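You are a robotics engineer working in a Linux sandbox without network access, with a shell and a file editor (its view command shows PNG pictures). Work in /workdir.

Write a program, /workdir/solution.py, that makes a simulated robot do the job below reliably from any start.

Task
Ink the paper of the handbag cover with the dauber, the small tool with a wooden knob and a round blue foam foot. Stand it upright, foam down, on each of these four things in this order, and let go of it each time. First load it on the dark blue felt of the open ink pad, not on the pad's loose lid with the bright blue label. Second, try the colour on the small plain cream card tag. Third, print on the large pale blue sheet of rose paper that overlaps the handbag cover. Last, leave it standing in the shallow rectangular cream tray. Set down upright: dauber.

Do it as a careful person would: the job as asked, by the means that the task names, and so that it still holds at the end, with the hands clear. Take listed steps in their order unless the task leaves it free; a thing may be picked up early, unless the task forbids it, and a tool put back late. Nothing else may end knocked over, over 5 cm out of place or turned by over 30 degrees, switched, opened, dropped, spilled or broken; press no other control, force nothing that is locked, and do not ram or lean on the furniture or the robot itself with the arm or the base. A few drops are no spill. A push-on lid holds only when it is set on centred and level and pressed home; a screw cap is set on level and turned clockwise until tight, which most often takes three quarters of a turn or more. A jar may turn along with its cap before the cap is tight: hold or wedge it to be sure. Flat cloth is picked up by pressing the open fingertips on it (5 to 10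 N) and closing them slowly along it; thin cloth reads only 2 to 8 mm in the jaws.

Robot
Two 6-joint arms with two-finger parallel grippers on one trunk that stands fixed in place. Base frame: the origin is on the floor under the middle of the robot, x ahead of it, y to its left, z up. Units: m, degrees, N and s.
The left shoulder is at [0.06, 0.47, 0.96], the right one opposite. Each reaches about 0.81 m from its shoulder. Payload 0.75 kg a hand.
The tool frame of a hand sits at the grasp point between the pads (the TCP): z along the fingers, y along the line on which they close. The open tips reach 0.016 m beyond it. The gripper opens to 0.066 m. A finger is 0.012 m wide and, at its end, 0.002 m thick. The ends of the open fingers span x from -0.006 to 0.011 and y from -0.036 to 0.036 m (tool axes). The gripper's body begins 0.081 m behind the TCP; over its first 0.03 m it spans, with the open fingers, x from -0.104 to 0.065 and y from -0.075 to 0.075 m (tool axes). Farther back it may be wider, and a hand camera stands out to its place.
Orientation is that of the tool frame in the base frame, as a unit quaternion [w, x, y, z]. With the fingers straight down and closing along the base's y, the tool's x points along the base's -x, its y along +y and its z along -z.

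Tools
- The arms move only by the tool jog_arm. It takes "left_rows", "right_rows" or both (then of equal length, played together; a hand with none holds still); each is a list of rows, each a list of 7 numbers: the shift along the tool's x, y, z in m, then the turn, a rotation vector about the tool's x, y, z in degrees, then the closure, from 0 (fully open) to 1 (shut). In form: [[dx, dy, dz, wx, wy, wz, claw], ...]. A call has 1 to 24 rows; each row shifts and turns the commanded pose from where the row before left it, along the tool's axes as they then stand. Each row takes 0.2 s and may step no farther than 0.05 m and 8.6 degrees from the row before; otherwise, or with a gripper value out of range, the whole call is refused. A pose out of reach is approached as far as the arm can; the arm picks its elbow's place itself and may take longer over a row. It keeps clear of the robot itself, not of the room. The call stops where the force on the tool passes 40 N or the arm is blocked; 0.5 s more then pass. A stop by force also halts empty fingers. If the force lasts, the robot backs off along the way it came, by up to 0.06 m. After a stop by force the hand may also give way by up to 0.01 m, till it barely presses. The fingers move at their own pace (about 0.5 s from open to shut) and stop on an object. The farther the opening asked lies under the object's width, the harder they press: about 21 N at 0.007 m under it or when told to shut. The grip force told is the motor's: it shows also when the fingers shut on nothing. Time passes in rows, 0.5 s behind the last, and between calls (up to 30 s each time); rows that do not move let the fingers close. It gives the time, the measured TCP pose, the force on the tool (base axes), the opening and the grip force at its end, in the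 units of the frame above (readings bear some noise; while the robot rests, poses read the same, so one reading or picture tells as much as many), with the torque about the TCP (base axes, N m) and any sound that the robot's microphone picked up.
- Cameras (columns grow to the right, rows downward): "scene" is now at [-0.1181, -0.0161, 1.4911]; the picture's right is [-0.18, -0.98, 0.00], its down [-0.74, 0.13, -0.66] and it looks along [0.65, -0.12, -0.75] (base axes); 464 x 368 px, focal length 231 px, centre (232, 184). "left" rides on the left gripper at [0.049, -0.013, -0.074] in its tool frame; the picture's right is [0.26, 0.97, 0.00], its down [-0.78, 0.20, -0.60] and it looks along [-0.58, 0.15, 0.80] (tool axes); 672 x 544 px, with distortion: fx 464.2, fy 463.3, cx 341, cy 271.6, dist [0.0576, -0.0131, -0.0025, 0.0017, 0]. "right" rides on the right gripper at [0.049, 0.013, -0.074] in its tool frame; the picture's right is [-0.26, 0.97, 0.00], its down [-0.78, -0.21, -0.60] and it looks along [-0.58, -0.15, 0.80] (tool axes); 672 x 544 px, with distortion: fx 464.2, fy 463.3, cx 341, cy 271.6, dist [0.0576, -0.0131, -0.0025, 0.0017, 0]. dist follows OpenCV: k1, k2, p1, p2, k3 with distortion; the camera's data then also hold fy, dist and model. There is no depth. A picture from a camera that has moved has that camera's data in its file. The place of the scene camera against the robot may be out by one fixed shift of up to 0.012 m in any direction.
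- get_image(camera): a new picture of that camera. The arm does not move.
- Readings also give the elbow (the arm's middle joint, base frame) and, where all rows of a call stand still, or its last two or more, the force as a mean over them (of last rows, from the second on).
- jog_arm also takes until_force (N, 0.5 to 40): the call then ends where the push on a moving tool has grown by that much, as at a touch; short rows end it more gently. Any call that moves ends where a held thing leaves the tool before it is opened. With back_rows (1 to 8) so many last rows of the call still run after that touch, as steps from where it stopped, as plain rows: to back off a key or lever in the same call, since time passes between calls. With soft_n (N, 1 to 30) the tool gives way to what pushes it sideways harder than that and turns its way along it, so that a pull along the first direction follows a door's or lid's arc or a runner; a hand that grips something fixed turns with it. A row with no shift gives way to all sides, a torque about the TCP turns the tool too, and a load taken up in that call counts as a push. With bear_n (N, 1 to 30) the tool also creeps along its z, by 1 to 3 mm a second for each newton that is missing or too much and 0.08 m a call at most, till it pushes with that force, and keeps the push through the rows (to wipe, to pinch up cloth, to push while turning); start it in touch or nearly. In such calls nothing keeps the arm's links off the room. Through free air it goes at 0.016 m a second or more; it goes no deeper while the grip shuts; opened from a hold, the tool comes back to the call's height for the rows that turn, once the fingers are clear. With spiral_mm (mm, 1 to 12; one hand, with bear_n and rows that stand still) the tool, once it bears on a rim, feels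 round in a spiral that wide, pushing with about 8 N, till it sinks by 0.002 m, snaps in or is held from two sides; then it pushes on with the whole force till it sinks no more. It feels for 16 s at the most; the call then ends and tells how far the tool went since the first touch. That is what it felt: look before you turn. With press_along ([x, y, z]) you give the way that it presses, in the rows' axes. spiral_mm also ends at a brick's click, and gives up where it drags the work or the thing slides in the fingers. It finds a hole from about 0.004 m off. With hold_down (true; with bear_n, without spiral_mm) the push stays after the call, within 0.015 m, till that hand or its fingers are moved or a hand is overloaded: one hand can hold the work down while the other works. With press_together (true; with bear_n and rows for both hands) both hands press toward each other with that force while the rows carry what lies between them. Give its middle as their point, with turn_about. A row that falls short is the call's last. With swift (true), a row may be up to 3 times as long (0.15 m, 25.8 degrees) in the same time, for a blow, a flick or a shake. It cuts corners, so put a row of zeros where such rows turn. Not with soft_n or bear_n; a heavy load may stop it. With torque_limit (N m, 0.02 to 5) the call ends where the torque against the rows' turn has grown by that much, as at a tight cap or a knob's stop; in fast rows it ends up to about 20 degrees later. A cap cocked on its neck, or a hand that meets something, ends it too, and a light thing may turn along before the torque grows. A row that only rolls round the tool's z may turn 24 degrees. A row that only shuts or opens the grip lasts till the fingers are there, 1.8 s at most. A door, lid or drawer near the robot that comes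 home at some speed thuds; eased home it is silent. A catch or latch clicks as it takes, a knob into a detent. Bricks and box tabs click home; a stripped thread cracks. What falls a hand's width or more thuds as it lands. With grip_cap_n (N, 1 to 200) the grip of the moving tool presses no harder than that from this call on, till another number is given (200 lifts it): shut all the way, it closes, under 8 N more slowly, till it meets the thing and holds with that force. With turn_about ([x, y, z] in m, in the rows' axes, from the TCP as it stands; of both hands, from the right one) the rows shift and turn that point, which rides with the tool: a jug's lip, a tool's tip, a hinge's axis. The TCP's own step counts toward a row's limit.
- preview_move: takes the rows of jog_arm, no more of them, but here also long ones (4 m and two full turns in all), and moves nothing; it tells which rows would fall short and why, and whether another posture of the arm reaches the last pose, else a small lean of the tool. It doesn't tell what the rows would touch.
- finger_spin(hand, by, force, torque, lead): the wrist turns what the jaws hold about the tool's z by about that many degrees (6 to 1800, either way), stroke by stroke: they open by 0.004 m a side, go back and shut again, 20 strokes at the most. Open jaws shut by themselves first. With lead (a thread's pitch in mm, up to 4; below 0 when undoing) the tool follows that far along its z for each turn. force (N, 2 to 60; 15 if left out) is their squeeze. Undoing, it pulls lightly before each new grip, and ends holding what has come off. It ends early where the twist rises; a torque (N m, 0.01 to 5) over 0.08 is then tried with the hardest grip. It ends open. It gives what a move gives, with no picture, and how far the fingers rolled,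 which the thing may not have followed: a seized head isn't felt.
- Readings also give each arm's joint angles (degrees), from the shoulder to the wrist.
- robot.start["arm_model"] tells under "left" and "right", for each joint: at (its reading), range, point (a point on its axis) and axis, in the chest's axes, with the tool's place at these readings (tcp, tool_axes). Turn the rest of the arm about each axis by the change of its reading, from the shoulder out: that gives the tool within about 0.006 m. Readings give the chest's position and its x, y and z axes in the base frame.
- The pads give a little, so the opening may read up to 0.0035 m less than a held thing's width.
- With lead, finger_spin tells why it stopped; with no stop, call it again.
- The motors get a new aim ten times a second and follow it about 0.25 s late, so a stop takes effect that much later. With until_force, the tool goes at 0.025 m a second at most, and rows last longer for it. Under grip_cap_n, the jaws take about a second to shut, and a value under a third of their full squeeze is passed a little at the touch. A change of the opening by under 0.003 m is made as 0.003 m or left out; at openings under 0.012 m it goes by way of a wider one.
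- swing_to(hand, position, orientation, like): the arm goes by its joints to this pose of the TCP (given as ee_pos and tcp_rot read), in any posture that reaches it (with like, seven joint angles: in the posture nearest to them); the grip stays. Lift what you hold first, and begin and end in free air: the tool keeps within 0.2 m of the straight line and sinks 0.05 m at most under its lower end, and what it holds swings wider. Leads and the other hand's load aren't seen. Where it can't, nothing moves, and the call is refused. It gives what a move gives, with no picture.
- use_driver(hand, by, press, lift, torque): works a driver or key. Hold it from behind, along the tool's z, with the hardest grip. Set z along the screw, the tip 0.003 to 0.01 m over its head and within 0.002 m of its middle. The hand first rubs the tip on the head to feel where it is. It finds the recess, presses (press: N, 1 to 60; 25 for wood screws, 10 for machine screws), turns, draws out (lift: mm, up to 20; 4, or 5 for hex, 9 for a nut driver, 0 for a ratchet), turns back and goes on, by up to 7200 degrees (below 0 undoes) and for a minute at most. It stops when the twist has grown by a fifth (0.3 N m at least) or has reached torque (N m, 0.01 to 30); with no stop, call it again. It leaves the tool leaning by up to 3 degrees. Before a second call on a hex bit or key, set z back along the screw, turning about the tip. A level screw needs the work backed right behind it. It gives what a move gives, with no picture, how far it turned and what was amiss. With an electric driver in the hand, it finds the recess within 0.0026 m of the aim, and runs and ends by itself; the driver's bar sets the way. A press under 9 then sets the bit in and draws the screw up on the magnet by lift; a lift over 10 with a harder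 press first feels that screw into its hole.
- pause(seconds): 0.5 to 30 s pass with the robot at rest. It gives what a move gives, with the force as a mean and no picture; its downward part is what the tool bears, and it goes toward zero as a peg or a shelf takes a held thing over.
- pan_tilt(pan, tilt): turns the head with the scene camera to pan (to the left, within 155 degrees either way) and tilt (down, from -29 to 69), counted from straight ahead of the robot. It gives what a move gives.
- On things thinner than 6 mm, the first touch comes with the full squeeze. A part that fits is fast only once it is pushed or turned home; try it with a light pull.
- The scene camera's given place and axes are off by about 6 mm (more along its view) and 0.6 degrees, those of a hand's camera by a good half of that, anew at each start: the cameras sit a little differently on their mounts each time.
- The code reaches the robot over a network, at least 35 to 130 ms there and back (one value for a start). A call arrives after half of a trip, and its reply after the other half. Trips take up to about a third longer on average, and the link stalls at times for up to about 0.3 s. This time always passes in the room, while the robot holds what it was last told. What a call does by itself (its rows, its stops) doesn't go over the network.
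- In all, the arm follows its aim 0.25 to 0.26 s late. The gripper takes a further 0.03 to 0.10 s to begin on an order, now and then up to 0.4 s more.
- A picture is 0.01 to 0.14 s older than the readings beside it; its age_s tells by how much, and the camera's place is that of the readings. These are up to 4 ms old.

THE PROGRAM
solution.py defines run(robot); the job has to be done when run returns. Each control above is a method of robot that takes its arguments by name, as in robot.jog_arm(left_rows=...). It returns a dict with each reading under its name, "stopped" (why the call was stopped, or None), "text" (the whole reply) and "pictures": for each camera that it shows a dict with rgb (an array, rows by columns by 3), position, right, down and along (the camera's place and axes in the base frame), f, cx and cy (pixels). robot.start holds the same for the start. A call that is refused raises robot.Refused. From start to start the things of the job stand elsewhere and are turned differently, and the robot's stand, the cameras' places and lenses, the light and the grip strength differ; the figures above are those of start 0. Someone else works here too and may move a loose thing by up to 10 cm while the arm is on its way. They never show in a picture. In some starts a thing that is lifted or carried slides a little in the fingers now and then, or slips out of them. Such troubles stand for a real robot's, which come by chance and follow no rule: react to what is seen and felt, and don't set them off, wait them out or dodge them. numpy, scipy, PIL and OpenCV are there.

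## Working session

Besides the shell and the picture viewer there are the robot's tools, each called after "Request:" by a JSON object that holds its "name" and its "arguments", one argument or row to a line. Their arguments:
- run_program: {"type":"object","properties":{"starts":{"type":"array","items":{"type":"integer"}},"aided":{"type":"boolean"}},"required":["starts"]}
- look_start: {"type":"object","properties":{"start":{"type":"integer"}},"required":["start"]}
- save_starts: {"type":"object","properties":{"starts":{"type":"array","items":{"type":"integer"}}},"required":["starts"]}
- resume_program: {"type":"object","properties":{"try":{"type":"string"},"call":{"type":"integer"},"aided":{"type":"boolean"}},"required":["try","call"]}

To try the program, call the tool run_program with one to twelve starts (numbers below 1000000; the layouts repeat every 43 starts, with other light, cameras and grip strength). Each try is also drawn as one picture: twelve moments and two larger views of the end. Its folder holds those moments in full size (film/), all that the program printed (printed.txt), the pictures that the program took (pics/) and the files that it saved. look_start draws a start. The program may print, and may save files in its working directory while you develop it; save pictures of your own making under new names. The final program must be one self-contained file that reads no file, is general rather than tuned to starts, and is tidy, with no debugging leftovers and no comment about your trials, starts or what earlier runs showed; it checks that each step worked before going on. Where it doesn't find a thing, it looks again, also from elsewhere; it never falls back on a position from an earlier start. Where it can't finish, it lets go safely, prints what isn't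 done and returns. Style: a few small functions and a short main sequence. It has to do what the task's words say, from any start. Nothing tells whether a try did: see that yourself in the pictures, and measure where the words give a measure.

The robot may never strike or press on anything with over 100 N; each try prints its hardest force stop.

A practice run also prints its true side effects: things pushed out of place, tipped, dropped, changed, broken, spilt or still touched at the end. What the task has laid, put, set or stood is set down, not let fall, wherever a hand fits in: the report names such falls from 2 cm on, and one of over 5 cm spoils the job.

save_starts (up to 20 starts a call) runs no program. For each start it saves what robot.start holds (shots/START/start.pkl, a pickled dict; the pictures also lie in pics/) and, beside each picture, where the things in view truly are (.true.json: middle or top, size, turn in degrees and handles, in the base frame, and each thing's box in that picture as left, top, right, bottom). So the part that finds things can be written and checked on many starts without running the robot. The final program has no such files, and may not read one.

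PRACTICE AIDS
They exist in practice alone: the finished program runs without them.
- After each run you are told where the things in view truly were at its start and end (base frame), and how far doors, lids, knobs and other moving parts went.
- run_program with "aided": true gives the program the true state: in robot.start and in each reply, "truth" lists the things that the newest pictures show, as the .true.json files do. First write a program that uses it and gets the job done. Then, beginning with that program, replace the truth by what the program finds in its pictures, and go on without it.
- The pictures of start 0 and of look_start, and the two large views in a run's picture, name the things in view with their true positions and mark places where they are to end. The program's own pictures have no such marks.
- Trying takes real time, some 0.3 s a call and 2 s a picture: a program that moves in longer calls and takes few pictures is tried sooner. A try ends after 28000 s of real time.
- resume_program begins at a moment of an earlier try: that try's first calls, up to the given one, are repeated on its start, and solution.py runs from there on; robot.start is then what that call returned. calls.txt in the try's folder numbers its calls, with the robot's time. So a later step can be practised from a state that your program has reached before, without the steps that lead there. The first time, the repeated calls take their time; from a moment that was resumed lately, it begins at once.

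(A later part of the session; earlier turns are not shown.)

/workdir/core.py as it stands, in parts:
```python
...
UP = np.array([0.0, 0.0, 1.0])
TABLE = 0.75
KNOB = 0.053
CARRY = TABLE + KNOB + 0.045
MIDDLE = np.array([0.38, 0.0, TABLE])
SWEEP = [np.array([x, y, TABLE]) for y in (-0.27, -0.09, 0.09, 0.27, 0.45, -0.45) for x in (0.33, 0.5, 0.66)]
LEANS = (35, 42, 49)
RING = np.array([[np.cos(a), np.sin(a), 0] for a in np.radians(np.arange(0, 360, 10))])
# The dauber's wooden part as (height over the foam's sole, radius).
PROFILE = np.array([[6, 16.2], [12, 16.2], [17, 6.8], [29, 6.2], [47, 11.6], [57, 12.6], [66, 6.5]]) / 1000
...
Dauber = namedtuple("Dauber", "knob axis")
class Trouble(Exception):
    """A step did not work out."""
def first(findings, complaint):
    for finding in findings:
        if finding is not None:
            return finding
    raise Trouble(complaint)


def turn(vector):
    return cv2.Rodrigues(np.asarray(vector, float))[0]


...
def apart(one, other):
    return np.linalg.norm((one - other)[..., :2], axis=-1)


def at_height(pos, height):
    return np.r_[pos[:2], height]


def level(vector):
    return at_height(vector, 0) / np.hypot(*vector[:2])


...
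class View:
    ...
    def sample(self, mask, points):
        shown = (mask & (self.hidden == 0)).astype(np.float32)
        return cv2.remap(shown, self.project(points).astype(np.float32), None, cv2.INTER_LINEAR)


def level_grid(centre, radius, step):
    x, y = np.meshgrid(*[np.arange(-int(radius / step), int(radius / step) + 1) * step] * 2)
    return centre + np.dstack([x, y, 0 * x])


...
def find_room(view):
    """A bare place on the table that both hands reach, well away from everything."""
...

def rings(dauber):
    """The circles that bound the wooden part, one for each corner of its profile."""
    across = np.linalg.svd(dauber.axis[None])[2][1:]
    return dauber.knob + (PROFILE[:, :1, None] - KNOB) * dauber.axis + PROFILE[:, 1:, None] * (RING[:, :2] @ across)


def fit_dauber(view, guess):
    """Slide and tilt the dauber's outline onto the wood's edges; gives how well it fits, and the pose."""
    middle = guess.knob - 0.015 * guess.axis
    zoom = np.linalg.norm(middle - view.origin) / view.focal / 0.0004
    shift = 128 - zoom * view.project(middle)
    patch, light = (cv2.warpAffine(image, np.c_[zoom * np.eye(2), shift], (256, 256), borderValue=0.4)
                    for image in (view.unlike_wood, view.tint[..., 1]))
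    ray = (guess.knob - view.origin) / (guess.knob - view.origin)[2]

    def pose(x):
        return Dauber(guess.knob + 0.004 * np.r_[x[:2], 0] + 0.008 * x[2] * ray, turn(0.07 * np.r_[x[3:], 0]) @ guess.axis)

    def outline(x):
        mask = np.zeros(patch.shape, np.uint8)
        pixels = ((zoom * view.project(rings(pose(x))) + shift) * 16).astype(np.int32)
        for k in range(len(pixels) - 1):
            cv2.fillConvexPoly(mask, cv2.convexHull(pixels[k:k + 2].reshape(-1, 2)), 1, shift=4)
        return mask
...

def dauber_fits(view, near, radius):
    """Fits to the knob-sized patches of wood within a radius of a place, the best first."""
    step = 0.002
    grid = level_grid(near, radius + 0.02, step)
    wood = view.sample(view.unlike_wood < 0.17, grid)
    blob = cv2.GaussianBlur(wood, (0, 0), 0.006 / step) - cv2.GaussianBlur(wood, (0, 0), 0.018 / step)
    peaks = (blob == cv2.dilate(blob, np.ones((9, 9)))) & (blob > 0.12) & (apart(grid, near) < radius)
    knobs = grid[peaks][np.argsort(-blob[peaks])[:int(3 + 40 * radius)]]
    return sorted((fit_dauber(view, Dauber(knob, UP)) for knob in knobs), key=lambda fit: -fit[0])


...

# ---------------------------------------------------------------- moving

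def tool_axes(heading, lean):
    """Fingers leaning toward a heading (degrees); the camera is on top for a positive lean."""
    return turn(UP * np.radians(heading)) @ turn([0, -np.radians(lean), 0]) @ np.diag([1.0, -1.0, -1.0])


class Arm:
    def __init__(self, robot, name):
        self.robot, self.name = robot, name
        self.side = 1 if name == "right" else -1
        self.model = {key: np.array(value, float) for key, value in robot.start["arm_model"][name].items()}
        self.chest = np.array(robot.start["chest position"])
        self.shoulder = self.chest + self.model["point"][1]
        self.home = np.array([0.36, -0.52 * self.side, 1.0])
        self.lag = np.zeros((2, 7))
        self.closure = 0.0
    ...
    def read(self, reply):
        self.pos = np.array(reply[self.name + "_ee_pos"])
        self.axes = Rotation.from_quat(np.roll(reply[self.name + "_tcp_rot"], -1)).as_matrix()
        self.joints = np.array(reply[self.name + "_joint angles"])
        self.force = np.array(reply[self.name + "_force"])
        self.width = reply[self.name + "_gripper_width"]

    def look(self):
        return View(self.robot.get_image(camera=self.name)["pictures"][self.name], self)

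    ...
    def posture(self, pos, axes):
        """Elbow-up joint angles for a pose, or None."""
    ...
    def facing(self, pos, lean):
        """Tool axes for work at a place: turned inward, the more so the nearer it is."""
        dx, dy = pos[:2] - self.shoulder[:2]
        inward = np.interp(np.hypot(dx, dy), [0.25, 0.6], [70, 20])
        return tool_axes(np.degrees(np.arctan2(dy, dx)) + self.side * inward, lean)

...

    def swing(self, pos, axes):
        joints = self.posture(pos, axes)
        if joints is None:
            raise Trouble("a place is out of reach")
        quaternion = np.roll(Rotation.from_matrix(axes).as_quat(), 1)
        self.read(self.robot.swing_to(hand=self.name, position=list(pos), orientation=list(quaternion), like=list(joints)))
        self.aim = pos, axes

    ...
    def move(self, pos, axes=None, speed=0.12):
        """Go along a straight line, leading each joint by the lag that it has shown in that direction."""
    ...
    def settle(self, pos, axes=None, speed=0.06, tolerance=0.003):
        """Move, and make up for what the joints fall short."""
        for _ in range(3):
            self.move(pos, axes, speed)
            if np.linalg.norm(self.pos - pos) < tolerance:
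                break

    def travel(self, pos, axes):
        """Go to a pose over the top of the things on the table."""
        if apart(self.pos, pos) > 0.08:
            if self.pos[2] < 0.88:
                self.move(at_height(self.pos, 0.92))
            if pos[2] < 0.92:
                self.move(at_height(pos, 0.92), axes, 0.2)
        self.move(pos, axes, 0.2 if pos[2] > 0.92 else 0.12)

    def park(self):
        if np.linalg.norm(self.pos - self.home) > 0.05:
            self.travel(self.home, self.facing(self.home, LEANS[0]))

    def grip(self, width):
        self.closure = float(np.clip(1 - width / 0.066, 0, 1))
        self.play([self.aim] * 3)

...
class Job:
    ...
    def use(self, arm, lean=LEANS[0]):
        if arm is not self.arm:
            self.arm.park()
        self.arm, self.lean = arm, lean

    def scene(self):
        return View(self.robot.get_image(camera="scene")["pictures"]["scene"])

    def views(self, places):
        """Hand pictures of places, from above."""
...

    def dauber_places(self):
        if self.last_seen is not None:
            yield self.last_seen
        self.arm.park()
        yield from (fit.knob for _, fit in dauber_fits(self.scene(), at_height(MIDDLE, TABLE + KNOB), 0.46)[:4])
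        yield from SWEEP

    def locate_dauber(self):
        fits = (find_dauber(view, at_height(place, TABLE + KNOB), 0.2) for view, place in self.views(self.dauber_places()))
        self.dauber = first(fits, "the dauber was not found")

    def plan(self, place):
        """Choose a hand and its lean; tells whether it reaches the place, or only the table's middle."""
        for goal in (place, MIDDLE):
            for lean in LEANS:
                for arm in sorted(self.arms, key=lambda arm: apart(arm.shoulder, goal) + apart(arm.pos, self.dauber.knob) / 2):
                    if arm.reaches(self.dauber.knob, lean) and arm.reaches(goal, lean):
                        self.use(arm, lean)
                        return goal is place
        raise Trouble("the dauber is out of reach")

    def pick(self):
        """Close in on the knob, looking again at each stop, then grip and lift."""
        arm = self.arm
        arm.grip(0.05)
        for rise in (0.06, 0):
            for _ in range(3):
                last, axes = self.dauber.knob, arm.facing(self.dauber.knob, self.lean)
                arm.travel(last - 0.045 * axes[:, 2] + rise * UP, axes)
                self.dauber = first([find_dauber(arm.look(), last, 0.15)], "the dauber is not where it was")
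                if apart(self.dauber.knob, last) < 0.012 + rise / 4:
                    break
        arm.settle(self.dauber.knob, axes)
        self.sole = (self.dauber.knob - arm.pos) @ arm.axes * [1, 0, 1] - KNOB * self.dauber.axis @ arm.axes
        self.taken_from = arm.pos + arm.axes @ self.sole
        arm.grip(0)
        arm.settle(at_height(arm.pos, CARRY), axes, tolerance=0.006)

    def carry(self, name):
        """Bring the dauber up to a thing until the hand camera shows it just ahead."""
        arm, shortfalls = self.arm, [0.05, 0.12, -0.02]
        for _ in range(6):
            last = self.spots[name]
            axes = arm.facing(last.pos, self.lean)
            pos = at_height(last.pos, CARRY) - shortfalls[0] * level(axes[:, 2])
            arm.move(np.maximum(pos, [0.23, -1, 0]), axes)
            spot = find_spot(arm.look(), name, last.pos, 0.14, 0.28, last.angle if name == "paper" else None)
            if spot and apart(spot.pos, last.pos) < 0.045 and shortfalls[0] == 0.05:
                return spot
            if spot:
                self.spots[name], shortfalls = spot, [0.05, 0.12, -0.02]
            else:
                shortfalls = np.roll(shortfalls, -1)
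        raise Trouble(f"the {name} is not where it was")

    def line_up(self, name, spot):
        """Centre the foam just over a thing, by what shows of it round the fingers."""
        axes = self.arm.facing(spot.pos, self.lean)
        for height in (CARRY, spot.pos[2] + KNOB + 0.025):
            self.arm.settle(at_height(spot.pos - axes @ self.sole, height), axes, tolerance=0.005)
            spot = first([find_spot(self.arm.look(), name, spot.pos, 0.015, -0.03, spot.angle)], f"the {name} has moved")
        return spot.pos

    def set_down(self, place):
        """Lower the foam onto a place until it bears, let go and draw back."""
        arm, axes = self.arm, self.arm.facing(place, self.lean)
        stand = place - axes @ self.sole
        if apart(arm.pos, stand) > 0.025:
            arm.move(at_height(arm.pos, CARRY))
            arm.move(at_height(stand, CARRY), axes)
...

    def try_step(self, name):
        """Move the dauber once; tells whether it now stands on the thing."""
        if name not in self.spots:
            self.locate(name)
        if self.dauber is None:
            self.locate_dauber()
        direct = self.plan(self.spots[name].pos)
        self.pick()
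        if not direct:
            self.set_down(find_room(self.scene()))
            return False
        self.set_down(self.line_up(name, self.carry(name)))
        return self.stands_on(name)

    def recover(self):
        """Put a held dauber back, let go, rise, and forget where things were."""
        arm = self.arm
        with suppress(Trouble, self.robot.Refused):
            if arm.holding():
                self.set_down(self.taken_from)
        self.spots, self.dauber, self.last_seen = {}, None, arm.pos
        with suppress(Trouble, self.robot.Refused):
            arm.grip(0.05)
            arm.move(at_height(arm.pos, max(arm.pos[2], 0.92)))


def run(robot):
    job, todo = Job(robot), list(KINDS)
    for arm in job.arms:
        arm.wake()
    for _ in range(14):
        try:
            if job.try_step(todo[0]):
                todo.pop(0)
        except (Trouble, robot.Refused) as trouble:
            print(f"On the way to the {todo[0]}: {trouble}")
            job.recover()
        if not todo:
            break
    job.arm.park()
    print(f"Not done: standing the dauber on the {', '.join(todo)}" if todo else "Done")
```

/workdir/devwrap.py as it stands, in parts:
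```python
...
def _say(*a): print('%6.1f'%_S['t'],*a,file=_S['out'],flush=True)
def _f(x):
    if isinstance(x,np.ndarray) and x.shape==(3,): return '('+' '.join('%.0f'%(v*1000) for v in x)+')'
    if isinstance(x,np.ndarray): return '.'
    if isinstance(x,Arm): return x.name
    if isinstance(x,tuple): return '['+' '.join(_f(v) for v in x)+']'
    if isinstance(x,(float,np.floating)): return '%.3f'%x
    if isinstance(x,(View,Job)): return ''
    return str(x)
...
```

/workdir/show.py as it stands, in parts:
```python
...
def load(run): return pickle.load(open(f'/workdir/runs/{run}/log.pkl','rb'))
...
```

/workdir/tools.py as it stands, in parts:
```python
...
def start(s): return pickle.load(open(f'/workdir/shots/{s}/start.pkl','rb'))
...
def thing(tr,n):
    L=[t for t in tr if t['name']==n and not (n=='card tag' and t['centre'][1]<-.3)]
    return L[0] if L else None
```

```bash
cd /workdir && python - <<'E'
s=open('core.py').read()
def rep(a,b,n=1):
    global s
    assert s.count(a)>=1,a
    s=s.replace(a,b)
rep('''def rings(dauber):
    """The circles that bound the wooden part, one for each corner of its profile."""
    across = np.linalg.svd(dauber.axis[None])[2][1:]
    return dauber.knob + (PROFILE[:, :1, None] - KNOB) * dauber.axis + PROFILE[:, 1:, None] * (RING[:, :2] @ across)
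''','''def lies(dauber):
    return dauber.axis[2] < 0.5


def rings(dauber):
    """The circles that bound the wooden part, one for each corner of its profile."""
    circle = RING[:, :2] @ across(dauber.axis)
    return dauber.knob + (PROFILE[:, :1, None] - KNOB) * dauber.axis + PROFILE[:, 1:, None] * circle
''')
rep('''def level(vector):''','''def across(vector):
    return np.linalg.svd(vector[None])[2][1:]


def level(vector):''')
rep("turn(0.07 * np.r_[x[3:], 0]) @ guess.axis)","turn(0.07 * x[3:] @ tilts) @ guess.axis)")
rep('''(guess.knob - view.origin)[2]
''','''(guess.knob - view.origin)[2]
    tilts = across(guess.axis)
''')
a=s.index('def dauber_fits'); b=s.index('# ---------------------------------------------------------------- moving')
s=s[:a]+'''def dauber_fits(view, near, radius, lying):
    """Fits to the knob-sized patches of wood within a radius of a place, the best first."""
    step, wood = 0.002, view.unlike_wood < 0.17
    grid = level_grid(near, radius + 0.02, step)
    seen = view.sample(wood, grid)
    blob = cv2.GaussianBlur(seen, (0, 0), 0.006 / step) - cv2.GaussianBlur(seen, (0, 0), 0.018 / step)
    peaks = (blob == cv2.dilate(blob, np.ones((9, 9)))) & (blob > 0.12) & (apart(grid, near) < radius)
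    fits = []
    for knob in grid[peaks][np.argsort(-blob[peaks])[:int(3 + 40 * radius)]]:
        guesses = [Dauber(knob, axis) for axis in (0.997 * RING - 0.075 * UP if lying else [UP])]
        fits.append(fit_dauber(view, max(guesses, key=lambda guess: view.sample(wood, rings(guess)).sum())))
    return sorted(fits, key=lambda fit: -fit[0])


def find_dauber(view, near, radius, lying=False):
    return next((dauber for quality, dauber in dauber_fits(view, near, radius, lying) if quality > 0.6), None)


'''+s[b:]
a=s.index('    def travel'); b=s.index('    def park')
s=s[:a]+'''    def travel(self, pos, axes):
        """Go to a pose over the top of the things on the table; a large turn of the wrist goes by the joints."""
        joints = first([self.posture(pos, axes)], "a place is out of reach")
        if np.abs(joints - self.joints).max() > 90:
            self.move(at_height(self.pos, 0.96))
            self.swing(at_height(pos, 0.96), axes)
        elif apart(self.pos, pos) > 0.08:
            if self.pos[2] < 0.88:
                self.move(at_height(self.pos, 0.92))
            if pos[2] < 0.92:
                self.move(at_height(pos, 0.92), axes, 0.2)
        self.move(pos, axes, 0.2 if pos[2] > 0.92 else 0.12)

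'''+s[b:]
rep('''        joints = self.posture(pos, axes)
        if joints is None:
            raise Trouble("a place is out of reach")
        quaternion''','''        joints = first([self.posture(pos, axes)], "a place is out of reach")
        quaternion''')
a=s.index('    def dauber_places'); b=s.index('    def plan')
s=s[:a]+'''    def dauber_places(self):
        if self.last_seen is not None:
            yield self.last_seen
        self.arm.park()
        view = self.scene()
        for lying, height in POSES:
            yield from (fit.knob for _, fit in dauber_fits(view, at_height(MIDDLE, height), 0.46, lying)[:3])
        yield from SWEEP

    def locate_dauber(self):
        fits = (find_dauber(view, at_height(place, height), 0.2, lying)
                for view, place in self.views(self.dauber_places()) for lying, height in POSES)
        self.dauber = first(fits, "the dauber was not found")

'''+s[b:]
rep("LEANS = (35, 42, 49)\n","LEANS = (35, 42, 49)\nPOSES = ((False, TABLE + KNOB), (True, TABLE + 0.013))  # whether the dauber lies, and its knob's height\n")
a=s.index('    def pick'); b=s.index('    def carry')
s=s[:a]+'''    def pick(self, facing):
        """Close in on the knob, looking again at each stop, then grip and lift."""
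        arm, lying = self.arm, lies(self.dauber)
        arm.grip(0.05)
        for rise in (0.06, 0):
            for _ in range(3):
                last, axes = self.dauber, facing(self.dauber)
                arm.travel(last.knob - 0.045 * axes[:, 2] - 0.04 * lying * last.axis + rise * UP, axes)
                self.dauber = first([find_dauber(arm.look(), last.knob, 0.15, lying)], "the dauber is not where it was")
                if apart(self.dauber.knob, last.knob) < 0.012 + rise / 4:
                    break
        axes = facing(self.dauber)
        arm.settle(self.dauber.knob - 0.007 * lying * axes[:, 2], axes)
        self.sole = (self.dauber.knob - arm.pos) @ arm.axes * [1, 0, 1] - KNOB * self.dauber.axis @ arm.axes
        self.taken_from = arm.pos, axes
        arm.grip(0)
        arm.settle(at_height(arm.pos, CARRY), axes, tolerance=0.006)

'''+s[b:]
rep('''        return spot.pos

    def set_down(self, place):
        """Lower the foam onto a place until it bears, let go and draw back."""
        arm, axes = self.arm, self.arm.facing(place, self.lean)
        stand = place - axes @ self.sole
        if apart(arm.pos, stand) > 0.025:
''','''        return spot.pos - axes @ self.sole, axes

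    def set_down(self, stand, axes):
        """Lower the hand toward a pose until the dauber bears, let go and draw back."""
        arm = self.arm
        if apart(arm.pos, stand) > 0.025:
''')
rep('''    def try_step(self, name):''','''    def pick_up_fallen(self):
        """Take a lying dauber to bare table: upright if the fingers can point to its foot, else turned for the next try."""
        self.arm.park()
        room = find_room(self.scene())
        grasps = ((arm, offset) for offset in (0, 180, 20, -20, 160, -160, 35, -35, 145, -145) for arm in self.arms
                  if arm.reaches_low(self.dauber.knob, along(self.dauber, offset)))
        arm, offset = first(grasps, "the fallen dauber is out of reach")
        self.use(arm)
        self.pick(lambda dauber: along(dauber, offset))
        axes = arm.facing(room, 30) if offset else arm.facing(room, 62) @ turn(np.pi * UP)
        arm.travel(at_height(room, CARRY), axes)
        self.set_down(room + 0.02 * UP if offset else room - axes @ self.sole, axes)
        self.dauber, self.last_seen = None, room

    def try_step(self, name):''')
rep('''        direct = self.plan(self.spots[name].pos)
        self.pick()
        if not direct:
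            self.set_down(find_room(self.scene()))
            return False
        self.set_down(self.line_up(name, self.carry(name)))
''','''        if lies(self.dauber):
            self.pick_up_fallen()
            return False
        direct = self.plan(self.spots[name].pos)
        self.pick(lambda dauber: self.arm.facing(dauber.knob, self.lean))
        if not direct:
            room = find_room(self.scene())
            axes = self.arm.facing(room, self.lean)
            self.set_down(room - axes @ self.sole, axes)
            return False
        self.set_down(*self.line_up(name, self.carry(name)))
''')
rep("self.set_down(self.taken_from)","self.set_down(*self.taken_from)")
rep('''class Arm:
''','''def along(dauber, offset):
    """Tool axes that lean toward a lying dauber's foot, or so many degrees aside."""
    return tool_axes(np.degrees(np.arctan2(-dauber.axis[1], -dauber.axis[0])) + offset, 30)


class Arm:
''')
rep('''    def swing(self''','''    def reaches_low(self, place, axes):
        """Whether the hand can work right down at a place, its wrist clear of the robot's stand."""
        margins = (place + 0.01 * level(place - self.shoulder), place + 0.02 * level(axes[:, 2]) + 0.1 * UP)
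        return place[0] - 0.3 * axes[0, 2] > 0.2 and all(self.posture(pos, axes) is not None for pos in margins)

    def swing(self''')
rep("range(14)","range(16)")
open('core.py','w').write(s)
E
cat > devdrop.py <<'E'

# ======== development: tip the dauber over once, to practise the recovery ========
_pick=Job.pick
def _pick2(self,facing):
    _pick(self,facing)
    rng=_S.setdefault('rng',np.random.default_rng(int(abs(sum(self.robot.start['right_ee_pos'])+sum(self.robot.start['left_force']))*1e4)))
    _S['n']=_S.get('n',0)+1
    if _S['n']==_S.setdefault('at',rng.choice([1,1,2,3,4])):
        arm=self.arm; a=rng.uniform(0,2*np.pi)
        for k in range(8):
            ax=turn(.55*np.array([np.cos(a+k*.8),np.sin(a+k*.8),0]))@arm.axes
            if arm.posture(arm.pos,ax) is not None and ax[2,2]<-.6: break
        arm.move(arm.pos-.025*UP,ax); arm.grip(.05); _say('DROPPED'); print('dropped at pick',_S['n'],_f(arm.pos))
        self.robot.pause(seconds=2)
        raise Trouble('test drop')
Job.pick=_pick2
_run2=run
def run(robot):
    for k in('rng','n','at'): _S.pop(k,None)
    _run2(robot)
E
cat core.py devwrap.py devdrop.py > solution.py; python -c "import solution"
python - <<'E'
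import sys; sys.path.insert(0,'/workdir')
import numpy as np, core as C
from tools import start
from types import SimpleNamespace as NS
a=C.Arm(NS(start=start(0)),'right')
print(np.round(a.posture(a.home,a.facing(a.home,35))))
for p in ([.3,-.3,.9],[.26,-.12,.9],[.65,-.2,.9],[.33,.2,.9],[.5,-.3,.9]):
    p=np.array(p); print(p,np.round(a.posture(p,a.facing(p,49 if p[1]>.1 else 35))))
# offline: lying dauber of run 009
import show
from tools import thing
ims=[]
for i,e in enumerate(show.load('009_start6')):
    t=thing(e[2] or [],'ink dauber')
    if t and t['tilt']>50:
        v=show.view(e); F=C.dauber_fits(v,np.r_[t['centre'][:2],.763] if e[0]!='scene' else C.at_height(C.MIDDLE,.763),.2 if e[0]!='scene' else .46,True); U=C.dauber_fits(v,np.r_[t['centre'][:2],.803],.2,False)
        print(i,e[0],t['centre'],[(round(q,2),np.round(d.knob-.02*d.axis,3).tolist()) for q,d in F[:2]],'upright',[round(q,2) for q,d in U[:2]])
E
```

```text
[-31. -13.  -0. 123.  37.  71.  83.]
[ 0.3 -0.3  0.9] [ 12.  -4.   0. 135.  44.  55.  65.]
[ 0.26 -0.12  0.9 ] [ 46.   8.  -0. 120.  47.  45.  85.]
[ 0.65 -0.2   0.9 ] [ 20.  44.   0.  60.  19.  45. 146.]
[0.33 0.2  0.9 ] [ 63.  58.   0.  40.  30.  40. 139.]
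[ 0.5 -0.3  0.9] [ 11.  16.  -0. 108.  43.  39. 101.]
27 left [0.206, -0.2, 0.764] [(np.float64(0.04), [0.175, -0.155, 0.758]), (np.float64(0.03), [0.188, -0.161, 0.767])] upright [np.float64(0.03), np.float64(0.01)]
28 scene [0.206, -0.2, 0.764] [(np.float64(0.39), [0.599, -0.33, 0.776]), (np.float64(0.34), [0.601, -0.33, 0.765])] upright [np.float64(0.1), np.float64(0.1)]
29 left [0.206, -0.2, 0.764] [] upright []
36 right [0.206, -0.2, 0.764] [(np.float64(0.59), [0.204, -0.205, 0.76]), (np.float64(0.27), [0.205, -0.205, 0.763])] upright [np.float64(0.27), np.float64(0.21)]
39 right [0.206, -0.2, 0.764] [(np.float64(0.84), [0.214, -0.205, 0.771]), (np.float64(0.13), [0.238, -0.233, 0.775])] upright [np.float64(0.3), np.float64(0.13)]
40 right [0.206, -0.2, 0.764] [] upright []
```

Request:
{"name": "run_program", "arguments": {
  "starts": [51,52,53,54,55,56],
  "aided": true
}}

```text
start 51: the program ran to its end; ended at 176 s after 149 calls; force stops 0; side effects: none; picture: runs/013_start51/film.png
truly, at the start (base frame, m): ink dauber middle [0.595, -0.269, 0.783], turned 168.0 degrees; ink pad middle [0.346, -0.033, 0.756], turned 64.0 degrees; card tag middle [0.367, 0.125, 0.75], turned -94.0 degrees; rose paper middle [0.568, 0.097, 0.751], its own corners [[0.452, 0.153, 0.75], [0.477, 0.007, 0.75], [0.684, 0.042, 0.75], [0.659, 0.188, 0.751]], 100% lying open; scrap tray top [0.252, -0.206, 0.753], turned -173.0 degrees; bone folder middle [0.485, -0.334, 0.753], turned -76.0 degrees; brayer middle [0.547, -0.14, 0.753], turned -78.0 degrees; rubber stamp middle [0.59, -0.375, 0.763], turned -78.0 degrees; scrap tray middle [0.252, -0.206, 0.762], turned -85.0 degrees; brayer roller middle [0.597, -0.129, 0.761], turned to 0.0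 degrees (shut 0.0, open 360.0); glue jar lid middle [0.66, -0.214, 0.756], turned -90.0 degrees; eraser middle [0.545, -0.455, 0.756], turned -20.0 degrees; rubber stamp middle [0.655, -0.395, 0.763], turned -98.0 degrees; pencil middle [0.657, -0.115, 0.754], turned -62.0 degrees; glue jar middle [0.725, -0.315, 0.787], turned -102.0 degrees; card tag middle [0.515, -0.535, 0.75], turned -84.0 degrees
truly, at the end (base frame, m): ink dauber middle [0.25, -0.203, 0.787], turned -159.0 degrees; ink pad middle [0.346, -0.033, 0.756], turned 64.0 degrees; card tag middle [0.367, 0.124, 0.75], turned -94.0 degrees; rose paper middle [0.569, 0.096, 0.751], its own corners [[0.453, 0.151, 0.75], [0.479, 0.005, 0.75], [0.685, 0.041, 0.75], [0.66, 0.187, 0.751]], 100% lying open; scrap tray top [0.252, -0.206, 0.753], turned -173.0 degrees; card tag middle [0.515, -0.535, 0.75], turned -84.0 degrees; eraser middle [0.545, -0.455, 0.756], turned -20.0 degrees; bare handbag cover middle [0.53, 0.626, 0.75], turned -92.0 degrees; card tag middle [0.51, -0.7, 0.75], turned -81.0 degrees; bone folder middle [0.485, -0.334, 0.753], turned -76.0 degrees; bare handbag cover spine middle [0.532, 0.69, 0.75], turned to 0.0 degrees (shut 90.0, open 0.0); rubber stamp middle [0.59, -0.375, 0.763], turned -78.0 degrees; green card leaf middle [0.66, -0.572, 0.764], turned to 158.0 degrees (shut 180.0, open 0.0); emery board middle [0.625, 0.406, 0.751], turned -89.0 degrees; folded card middle [0.66, -0.575, 0.75], turned -87.0 degrees; rubber stamp middle [0.655, -0.395, 0.763], turned -98.0 degrees
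truly, parts that move: brayer roller turns from 0 (shut) to 360 (open) degrees: 0 at the start, 0 to 0 on the way, 0 at the end; bare handbag cover spine turns from 90 (shut) to 0 (open) degrees: 0 at the start, 0 to 0 on the way, 0 at the end; handbag cover top strip turns from 90 (shut) to 0 (open) degrees: 97.9 at the start, 97.9 to 97.9 on the way, 97.9 at the end; handbag cover flap turns from 90 (shut) to 0 (open) degrees: 90.3 at the start, 90.3 to 90.3 on the way, 90.3 at the end; handbag cover back panel turns from 90 (shut) to 0 (open) degrees: -7.8 at the start, -7.9 to -7.8 on the way, -7.9 at the end; green card leaf turns from 180 (shut) to 0 (open) degrees: 158 at the start, 158 to 158 on the way, 158 at the end; handbag cover spine turns from 90 (shut) to 0 (open) degrees: -0.4 at the start, -0.4 to -0.3 on the way, -0.3 at the end; yellow card leaf turns from 180 (shut) to 0 (open) degrees: 158 at the start, 158 to 158 on the way, 158 at the end
dropped at pick 4 (580 85 824)
On the way to the tray: test drop
Done
pad:1(3 3 39) tag:1(3 -2 33) paper:1(5 -6 33) tray:1(-2 3 25) t 176.1

start 52: the program ran to its end; ended at 639 s after 445 calls; force stops 15, the hardest at 66 N; side effects: dauber tipped; picture: runs/013_start52/film.png
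truly, at the start (base frame, m): ink dauber middle [0.639, -0.229, 0.783], turned -2.0 degrees; ink pad middle [0.415, -0.048, 0.756], turned 10.0 degrees; card tag middle [0.231, 0.153, 0.75], turned 120.0 degrees; rose paper middle [0.568, 0.197, 0.751], its own corners [[0.452, 0.253, 0.75], [0.477, 0.107, 0.75], [0.684, 0.142, 0.75], [0.659, 0.288, 0.751]], 100% lying open; scrap tray top [0.285, -0.283, 0.753], turned -22.0 degrees; bone folder middle [0.485, -0.234, 0.753], turned -76.0 degrees; scrap tray middle [0.285, -0.283, 0.762], turned 66.0 degrees; eraser middle [0.545, -0.355, 0.756], turned -20.0 degrees; rubber stamp middle [0.59, -0.275, 0.763], turned -78.0 degrees; card tag middle [0.515, -0.435, 0.75], turned -84.0 degrees; rubber stamp middle [0.655, -0.295, 0.763], turned -98.0 degrees; brayer middle [0.547, -0.04, 0.753], turned -77.0 degrees; glue jar lid middle [0.66, -0.113, 0.756], turned -90.0 degrees; brayer roller middle [0.597, -0.028, 0.761], turned to 0.0 degrees (shut 0.0, open 360.0); glue jar middle [0.725, -0.215, 0.787], turned -102.0 degrees
truly, at the end (base frame, m): ink dauber middle [0.331, 0.083, 0.764], turned -147.0 degrees; ink pad middle [0.415, -0.048, 0.756], turned 10.0 degrees; card tag middle [0.231, 0.153, 0.75], turned 120.0 degrees; rose paper middle [0.568, 0.197, 0.751], its own corners [[0.452, 0.253, 0.75], [0.477, 0.107, 0.75], [0.684, 0.142, 0.75], [0.659, 0.288, 0.751]], 100% lying open; scrap tray top [0.285, -0.283, 0.753], turned -22.0 degrees; card tag middle [0.51, -0.6, 0.75], turned -81.0 degrees; card tag middle [0.515, -0.435, 0.75], turned -84.0 degrees; scrap tray middle [0.285, -0.283, 0.762], turned 66.0 degrees; eraser middle [0.545, -0.355, 0.756], turned -20.0 degrees; bare handbag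 cover middle [0.53, 0.726, 0.75], turned -92.0 degrees; emery board middle [0.625, 0.506, 0.751], turned -89.0 degrees; handbag cover back panel middle [0.569, 0.347, 0.757], turned to -7.8 degrees (shut 90.0, open 0.0); green card leaf middle [0.66, -0.472, 0.764], turned to 158.0 degrees (shut 180.0, open 0.0); yellow card leaf middle [0.665, -0.597, 0.764], turned to 158.0 degrees (shut 180.0, open 0.0); bare handbag cover spine middle [0.532, 0.79, 0.75], turned to 0.0 degrees (shut 90.0, open 0.0); bone folder middle [0.485, -0.234, 0.753], turned -76.0 degrees
truly, parts that move: brayer roller turns from 0 (shut) to 360 (open) degrees: 0 at the start, 0 to 0 on the way, 0 at the end; handbag cover back panel turns from 90 (shut) to 0 (open) degrees: -7.8 at the start, -7.8 to -7.8 on the way, -7.8 at the end; bare handbag cover spine turns from 90 (shut) to 0 (open) degrees: 0 at the start, 0 to 0 on the way, 0 at the end; handbag cover spine turns from 90 (shut) to 0 (open) degrees: -0.4 at the start, -0.4 to -0.4 on the way, -0.4 at the end; green card leaf turns from 180 (shut) to 0 (open) degrees: 158 at the start, 158 to 158 on the way, 158 at the end; yellow card leaf turns from 180 (shut) to 0 (open) degrees: 158 at the start, 158 to 158 on the way, 158 at the end
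he stop); the commanded pose is now the measured one
On the way to the pad: stopped in row 1 (left hand): the force on the tool passed its limit at 51 N (the readings are from after the stop); the commanded pose is now the measured one
On the way to the pad: stopped in row 1 (left hand): the force on the tool passed its limit at 47 N (the readings are from after the stop); the commanded pose is now the measured one
On the way to the pad: stopped in row 1 (left hand): the force on the tool passed its limit at 50 N (the readings are from after the stop); the commanded pose is now the measured one
On the way to the pad: stopped in row 1 (left hand): the force on the tool passed its limit at 55 N (the readings are from after the stop); the commanded pose is now the measured one
On the way to the pad: stopped in row 1 (left hand): the force on the tool passed its limit at 53 N (the readings are from after the stop); the commanded pose is now the measured one
On the way to the pad: stopped in row 1 (left hand): the force on the tool passed its limit at 58 N (the readings are from after the stop); the commanded pose is now the measured one
On the way to the pad: stopped in row 1 (left hand): the force on the tool passed its limit at 50 N (the readings are from after the stop); the commanded pose is now the measured one
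On the way to the pad: stopped in row 1 (left hand): the force on the tool passed its limit at 54 N (the readings are from after the stop); the commanded pose is now the measured one
On the way to the pad: stopped in row 1 (left hand): the force on the tool passed its limit at 66 N (the readings are from after the stop); the commanded pose is now the measured one
On the way to the pad: stopped in row 1 (left hand): the force on the tool passed its limit at 55 N (the readings are from after the stop); the commanded pose is now the measured one
On the way to the pad: stopped in row 1 (left hand): the force on the tool passed its limit at 40 N (the readings are from after the stop); the commanded pose is now the measured one
On the way to the pad: stopped in row 1 (left hand): the force on the tool passed its limit at 54 N (the readings are from after the stop); the commanded pose is now the measured one
On the way to the pad: stopped in row 1 (left hand): the force on the tool passed its limit at 41 N (the readings are from after the stop); the commanded pose is now the measured one
Not done: standing the dauber on the pad, tag, paper, tray
 t 639.3

start 53: the program ran to its end; ended at 55 s after 39 calls; force stops 0; side effects: dauber tipped; picture: runs/013_start53/film.png
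truly, at the start (base frame, m): ink dauber middle [0.6, -0.201, 0.783], turned -163.0 degrees; ink pad middle [0.336, -0.055, 0.756], turned -109.0 degrees; card tag middle [0.32, 0.143, 0.75], turned 8.0 degrees; rose paper middle [0.618, 0.147, 0.751], its own corners [[0.502, 0.203, 0.75], [0.527, 0.057, 0.75], [0.734, 0.092, 0.75], [0.709, 0.238, 0.751]], 100% lying open; scrap tray top [0.371, -0.368, 0.753], turned 160.0 degrees; scrap tray middle [0.371, -0.368, 0.762], turned -112.0 degrees; bone folder middle [0.535, -0.284, 0.753], turned -76.0 degrees; handbag cover middle [0.641, 0.175, 0.75], turned -80.0 degrees; handbag cover spine middle [0.63, 0.238, 0.751], turned to -0.4 degrees (shut 90.0, open 0.0); handbag cover back panel middle [0.619, 0.297, 0.757], turned to -7.8 degrees (shut 90.0, open 0.0); handbag cover flap middle [0.615, 0.322, 0.75], turned to 90.3 degrees (shut 90.0, open 0.0); brayer middle [0.597, -0.09, 0.753], turned -78.0 degrees; handbag cover top strip middle [0.61, 0.35, 0.758], turned to 97.9 degrees (shut 90.0, open 0.0)
truly, at the end (base frame, m): ink dauber middle [0.624, -0.17, 0.764], turned 119.0 degrees; ink pad middle [0.336, -0.055, 0.756], turned -109.0 degrees; card tag middle [0.32, 0.143, 0.75], turned 8.0 degrees; rose paper middle [0.618, 0.147, 0.751], its own corners [[0.502, 0.203, 0.75], [0.527, 0.057, 0.75], [0.734, 0.092, 0.75], [0.709, 0.238, 0.751]], 100% lying open; scrap tray top [0.371, -0.368, 0.753], turned 160.0 degrees; brayer middle [0.597, -0.09, 0.753], turned -78.0 degrees; bone folder middle [0.535, -0.284, 0.753], turned -76.0 degrees; glue jar lid middle [0.71, -0.164, 0.756], turned -90.0 degrees; brayer roller middle [0.647, -0.079, 0.761], turned to 0.0 degrees (shut 0.0, open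 360.0); rubber stamp middle [0.64, -0.325, 0.763], turned -78.0 degrees; pencil middle [0.707, -0.065, 0.754], turned -62.0 degrees; ink pad lid middle [0.8, -0.07, 0.755], turned -90.0 degrees; scrap tray middle [0.371, -0.368, 0.762], turned -112.0 degrees; ink pad lid middle [0.785, -0.415, 0.762], turned -78.0 degrees; card tag middle [0.565, -0.485, 0.75], turned -84.0 degrees; brush pot middle [0.905, -0.265, 0.792], turned -90.0 degrees
truly, parts that move: handbag cover spine turns from 90 (shut) to 0 (open) degrees: -0.4 at the start, -0.4 to -0.4 on the way, -0.4 at the end; handbag cover back panel turns from 90 (shut) to 0 (open) degrees: -7.8 at the start, -7.8 to -7.8 on the way, -7.8 at the end; handbag cover flap turns from 90 (shut) to 0 (open) degrees: 90.3 at the start, 90.3 to 90.3 on the way, 90.3 at the end; handbag cover top strip turns from 90 (shut) to 0 (open) degrees: 97.9 at the start, 97.9 to 97.9 on the way, 97.9 at the end; bare handbag cover spine turns from 90 (shut) to 0 (open) degrees: 0 at the start, 0 to 0 on the way, 0 at the end; bare handbag cover back panel turns from 90 (shut) to 0 (open) degrees: 0 at the start, 0 to 0 on the way, 0 at the end; green card leaf turns from 180 (shut) to 0 (open) degrees: 158 at the start, 158 to 158 on the way, 158 at the end; brayer roller turns from 0 (shut) to 360 (open) degrees: 0 at the start, 0 to 0 on the way, 0 at the end
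dropped at pick 1 (597 -190 824)
On the way to the pad: test drop
On the way to the pad: a place is out of reach
On the way to the pad: a place is out of reach
On the way to the pad: a place is out of reach
On the way to the pad: a place is out of reach
On the way to the pad: a place is out of reach
On the way to the pad: a place is out of reach
On the way to the pad: a place is out of reach
On the way to the pad: a place is out of reach
On the way to the pad: a place is out of reach
On the way to the pad: a place is out of reach
On the way to the pad: a place is out of reach
On the way to the pad: a place is out of reach
On the way to the pad: a place is out of reach
On the way to the pad: a place is out of reach
On the way to the pad: a place is out of reach
CRASH elf.facing(self.home, LEANS[0]))
    ~~~~~~~~~~~^^^^^^^^^^^^^^^^^^^^^^^^^^^^^^^^^^^^^^^^^^^^^
  File "solution.py", line 376, in travel
    self.move(at_height(self.pos, 0.96))
    ~~~~~~~~~^^^^^^^^^^^^^^^^^^^^^^^^^^^
  File "solution.py", line 637, in f
    r=g(*a,**k)
  File "solution.py", line 354, in move
    raise Trouble("a place is out of reach")
<run_path>.Trouble: a place is out of reach

 t 55.2

start 54: the program ran to its end; ended at 225 s after 190 calls; force stops 0; side effects: none; picture: runs/013_start54/film.png
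truly, at the start (base frame, m): ink dauber middle [0.549, -0.228, 0.783], turned -45.0 degrees; ink pad middle [0.359, 0.039, 0.756], turned -94.0 degrees; card tag middle [0.395, 0.221, 0.75], turned -149.0 degrees; rose paper middle [0.568, 0.147, 0.751], its own corners [[0.452, 0.203, 0.75], [0.477, 0.057, 0.75], [0.684, 0.092, 0.75], [0.659, 0.238, 0.751]], 100% lying open; scrap tray top [0.363, -0.27, 0.753], turned -131.0 degrees; scrap tray middle [0.363, -0.27, 0.762], turned -43.0 degrees; bone folder middle [0.485, -0.284, 0.753], turned -76.0 degrees; brayer middle [0.547, -0.09, 0.753], turned -78.0 degrees; rubber stamp middle [0.59, -0.325, 0.763], turned -78.0 degrees; eraser middle [0.545, -0.405, 0.756], turned -20.0 degrees; brayer roller middle [0.597, -0.079, 0.761], turned to 0.0 degrees (shut 0.0, open 360.0); glue jar lid middle [0.66, -0.164, 0.756], turned -90.0 degrees; rubber stamp middle [0.655, -0.345, 0.763], turned -98.0 degrees; card tag middle [0.515, -0.485, 0.75], turned -84.0 degrees; pencil middle [0.657, -0.065, 0.754], turned -62.0 degrees; glue jar middle [0.725, -0.265, 0.787], turned -102.0 degrees
truly, at the end (base frame, m): ink dauber middle [0.366, -0.271, 0.787], turned 13.0 degrees; ink pad middle [0.359, 0.039, 0.756], turned -94.0 degrees; card tag middle [0.394, 0.221, 0.75], turned -149.0 degrees; rose paper middle [0.569, 0.148, 0.751], its own corners [[0.452, 0.202, 0.75], [0.478, 0.057, 0.75], [0.685, 0.093, 0.75], [0.659, 0.238, 0.751]], 100% lying open; scrap tray top [0.363, -0.27, 0.753], turned -131.0 degrees; card tag middle [0.515, -0.485, 0.75], turned -84.0 degrees; card tag middle [0.51, -0.65, 0.75], turned -81.0 degrees; bare handbag cover middle [0.53, 0.676, 0.75], turned -92.0 degrees; scrap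 tray middle [0.363, -0.27, 0.762], turned -43.0 degrees; bone folder middle [0.485, -0.284, 0.753], turned -76.0 degrees; bare handbag cover spine middle [0.532, 0.74, 0.75], turned to 0.0 degrees (shut 90.0, open 0.0); emery board middle [0.625, 0.456, 0.751], turned -89.0 degrees; green card leaf middle [0.66, -0.522, 0.764], turned to 158.0 degrees (shut 180.0, open 0.0); rubber stamp middle [0.59, -0.325, 0.763], turned -78.0 degrees; handbag cover back panel middle [0.569, 0.297, 0.757], turned to -7.9 degrees (shut 90.0, open 0.0); yellow card leaf middle [0.665, -0.647, 0.764], turned to 158.0 degrees (shut 180.0, open 0.0)
truly, parts that move: brayer roller turns from 0 (shut) to 360 (open) degrees: 0 at the start, 0 to 0 on the way, 0 at the end; bare handbag cover spine turns from 90 (shut) to 0 (open) degrees: 0 at the start, 0 to 0 on the way, 0 at the end; handbag cover back panel turns from 90 (shut) to 0 (open) degrees: -7.8 at the start, -7.9 to -7.8 on the way, -7.9 at the end; handbag cover spine turns from 90 (shut) to 0 (open) degrees: -0.4 at the start, -0.4 to -0.3 on the way, -0.3 at the end; green card leaf turns from 180 (shut) to 0 (open) degrees: 158 at the start, 158 to 158 on the way, 158 at the end; yellow card leaf turns from 180 (shut) to 0 (open) degrees: 158 at the start, 158 to 158 on the way, 158 at the end; handbag cover top strip turns from 90 (shut) to 0 (open) degrees: 97.9 at the start, 97.9 to 97.9 on the way, 97.9 at the end
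On the way to the tray: a place is out of reach
Done
pad:1(1 -3 39) tag:1(-5 0 33) paper:1(-14 2 33) tray:1(3 -1 25) t 224.9

start 55: the program ran to its end; ended at 1653 s after 1234 calls; force stops 0; side effects: dauber tipped; picture: runs/013_start55/film.png
truly, at the start (base frame, m): ink dauber middle [0.569, -0.158, 0.783], turned -97.0 degrees; ink pad middle [0.268, 0.067, 0.756], turned 14.0 degrees; card tag middle [0.336, 0.175, 0.75], turned -33.0 degrees; rose paper middle [0.568, 0.197, 0.751], its own corners [[0.452, 0.253, 0.75], [0.477, 0.107, 0.75], [0.684, 0.142, 0.75], [0.659, 0.288, 0.751]], 100% lying open; scrap tray top [0.248, -0.265, 0.753], turned -79.0 degrees; card tag middle [0.515, -0.435, 0.75], turned -84.0 degrees; card tag middle [0.51, -0.6, 0.75], turned -81.0 degrees; eraser middle [0.545, -0.355, 0.756], turned -20.0 degrees; scrap tray middle [0.248, -0.265, 0.762], turned 9.0 degrees; green card leaf middle [0.66, -0.472, 0.764], turned to 158.0 degrees (shut 180.0, open 0.0); bone folder middle [0.485, -0.234, 0.753], turned -76.0 degrees; folded card middle [0.66, -0.475, 0.75], turned -87.0 degrees; rubber stamp middle [0.59, -0.275, 0.763], turned -78.0 degrees; brayer middle [0.547, -0.04, 0.753], turned -77.0 degrees; yellow card leaf middle [0.665, -0.597, 0.764], turned to 158.0 degrees (shut 180.0, open 0.0); handbag cover middle [0.591, 0.225, 0.75], turned -80.0 degrees
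truly, at the end (base frame, m): ink dauber middle [0.243, 0.263, 0.764], turned -57.0 degrees; ink pad middle [0.268, 0.068, 0.756], turned 14.0 degrees; card tag middle [0.336, 0.175, 0.75], turned -33.0 degrees; rose paper middle [0.568, 0.197, 0.751], its own corners [[0.452, 0.253, 0.75], [0.477, 0.107, 0.75], [0.684, 0.142, 0.75], [0.659, 0.288, 0.751]], 100% lying open; scrap tray top [0.248, -0.265, 0.753], turned -79.0 degrees; card tag middle [0.51, -0.6, 0.75], turned -81.0 degrees; card tag middle [0.515, -0.435, 0.75], turned -84.0 degrees; handbag cover top strip middle [0.56, 0.401, 0.758], turned to 97.9 degrees (shut 90.0, open 0.0); eraser middle [0.545, -0.355, 0.756], turned -20.0 degrees; emery board middle [0.625, 0.506, 0.751], turned -89.0 degrees; bare handbag cover middle [0.53, 0.726, 0.75], turned -92.0 degrees; handbag cover back panel middle [0.569, 0.347, 0.757], turned to -7.8 degrees (shut 90.0, open 0.0); scrap tray middle [0.248, -0.265, 0.762], turned 9.0 degrees; green card leaf middle [0.66, -0.472, 0.764], turned to 158.0 degrees (shut 180.0, open 0.0); yellow card leaf middle [0.665, -0.597, 0.764], turned to 158.0 degrees (shut 180.0, open 0.0); handbag cover spine middle [0.58, 0.288, 0.751], turned to -0.4 degrees (shut 90.0, open 0.0)
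truly, parts that move: green card leaf turns from 180 (shut) to 0 (open) degrees: 158 at the start, 158 to 158 on the way, 158 at the end; yellow card leaf turns from 180 (shut) to 0 (open) degrees: 158 at the start, 158 to 158 on the way, 158 at the end; handbag cover back panel turns from 90 (shut) to 0 (open) degrees: -7.8 at the start, -7.8 to -7.8 on the way, -7.8 at the end; handbag cover spine turns from 90 (shut) to 0 (open) degrees: -0.4 at the start, -0.4 to -0.4 on the way, -0.4 at the end; brayer roller turns from 0 (shut) to 360 (open) degrees: 0 at the start, 0 to 0 on the way, 0 at the end; handbag cover top strip turns from 90 (shut) to 0 (open) degrees: 97.9 at the start, 97.9 to 97.9 on the way, 97.9 at the end
dropped at pick 2 (260 71 819)
On the way to the tag: test drop
On the way to the tag: the dauber was not found
On the way to the tag: the dauber was not found
On the way to the tag: the dauber was not found
On the way to the tag: the dauber was not found
On the way to the tag: the dauber was not found
On the way to the tag: the dauber was not found
On the way to the tag: the dauber was not found
On the way to the tag: the dauber was not found
On the way to the tag: the dauber was not found
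On the way to the tag: the dauber was not found
On the way to the tag: the dauber was not found
On the way to the tag: the dauber was not found
On the way to the tag: the dauber was not found
On the way to the tag: the dauber was not found
Not done: standing the dauber on the tag, paper, tray
pad:1(9 1 39) t 1652.9

start 56: the program ran to its end; ended at 204 s after 177 calls; force stops 0; side effects: none; picture: runs/013_start56/film.png
truly, at the start (base frame, m): ink dauber middle [0.61, -0.263, 0.783], turned 6.0 degrees; ink pad middle [0.431, -0.043, 0.756], turned -116.0 degrees; card tag middle [0.447, 0.146, 0.75], turned -37.0 degrees; rose paper middle [0.618, 0.097, 0.751], its own corners [[0.502, 0.153, 0.75], [0.527, 0.007, 0.75], [0.734, 0.042, 0.75], [0.709, 0.188, 0.751]], 100% lying open; scrap tray top [0.358, -0.274, 0.753], turned -1.0 degrees; scrap tray middle [0.358, -0.274, 0.762], turned 87.0 degrees; bone folder middle [0.535, -0.334, 0.753], turned -76.0 degrees; brayer middle [0.597, -0.14, 0.753], turned -78.0 degrees; rubber stamp middle [0.64, -0.375, 0.763], turned -78.0 degrees; brayer roller middle [0.647, -0.129, 0.761], turned to 0.0 degrees (shut 0.0, open 360.0); eraser middle [0.595, -0.455, 0.756], turned -20.0 degrees; glue jar lid middle [0.71, -0.214, 0.756], turned -90.0 degrees; card tag middle [0.565, -0.535, 0.75], turned -84.0 degrees; rubber stamp middle [0.705, -0.395, 0.763], turned -98.0 degrees
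truly, at the end (base frame, m): ink dauber middle [0.352, -0.274, 0.787], turned 32.0 degrees; ink pad middle [0.431, -0.043, 0.756], turned -116.0 degrees; card tag middle [0.447, 0.146, 0.75], turned -37.0 degrees; rose paper middle [0.618, 0.097, 0.751], its own corners [[0.502, 0.153, 0.75], [0.527, 0.007, 0.75], [0.734, 0.042, 0.75], [0.709, 0.188, 0.751]], 100% lying open; scrap tray top [0.358, -0.274, 0.753], turned -1.0 degrees; card tag middle [0.565, -0.535, 0.75], turned -84.0 degrees; scrap tray middle [0.358, -0.274, 0.762], turned 87.0 degrees; eraser middle [0.595, -0.455, 0.756], turned -20.0 degrees; bone folder middle [0.535, -0.334, 0.753], turned -76.0 degrees; bare handbag cover middle [0.58, 0.626, 0.75], turned -92.0 degrees; card tag middle [0.56, -0.7, 0.75], turned -81.0 degrees; bare handbag cover spine middle [0.582, 0.69, 0.75], turned to 0.0 degrees (shut 90.0, open 0.0); rubber stamp middle [0.64, -0.375, 0.763], turned -78.0 degrees; bare handbag cover back panel middle [0.584, 0.75, 0.75], turned to 0.0 degrees (shut 90.0, open 0.0); green card leaf middle [0.71, -0.572, 0.764], turned to 158.0 degrees (shut 180.0, open 0.0); rubber stamp middle [0.705, -0.395, 0.763], turned -98.0 degrees
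truly, parts that move: brayer roller turns from 0 (shut) to 360 (open) degrees: 0 at the start, 0 to 0 on the way, 0 at the end; bare handbag cover spine turns from 90 (shut) to 0 (open) degrees: 0 at the start, 0 to 0 on the way, 0 at the end; bare handbag cover back panel turns from 90 (shut) to 0 (open) degrees: 0 at the start, 0 to 0 on the way, 0 at the end; handbag cover top strip turns from 90 (shut) to 0 (open) degrees: 97.9 at the start, 97.9 to 97.9 on the way, 97.9 at the end; handbag cover flap turns from 90 (shut) to 0 (open) degrees: 90.3 at the start, 90.3 to 90.3 on the way, 90.3 at the end; handbag cover back panel turns from 90 (shut) to 0 (open) degrees: -7.8 at the start, -7.8 to -7.8 on the way, -7.8 at the end; handbag cover spine turns from 90 (shut) to 0 (open) degrees: -0.4 at the start, -0.4 to -0.3 on the way, -0.4 at the end; green card leaf turns from 180 (shut) to 0 (open) degrees: 158 at the start, 158 to 158 on the way, 158 at the end
On the way to the pad: a place is out of reach
Done
pad:1(-3 2 39) tag:1(-5 -2 33) paper:1(-3 -2 33) tray:1(-6 0 25) t 203.5
```

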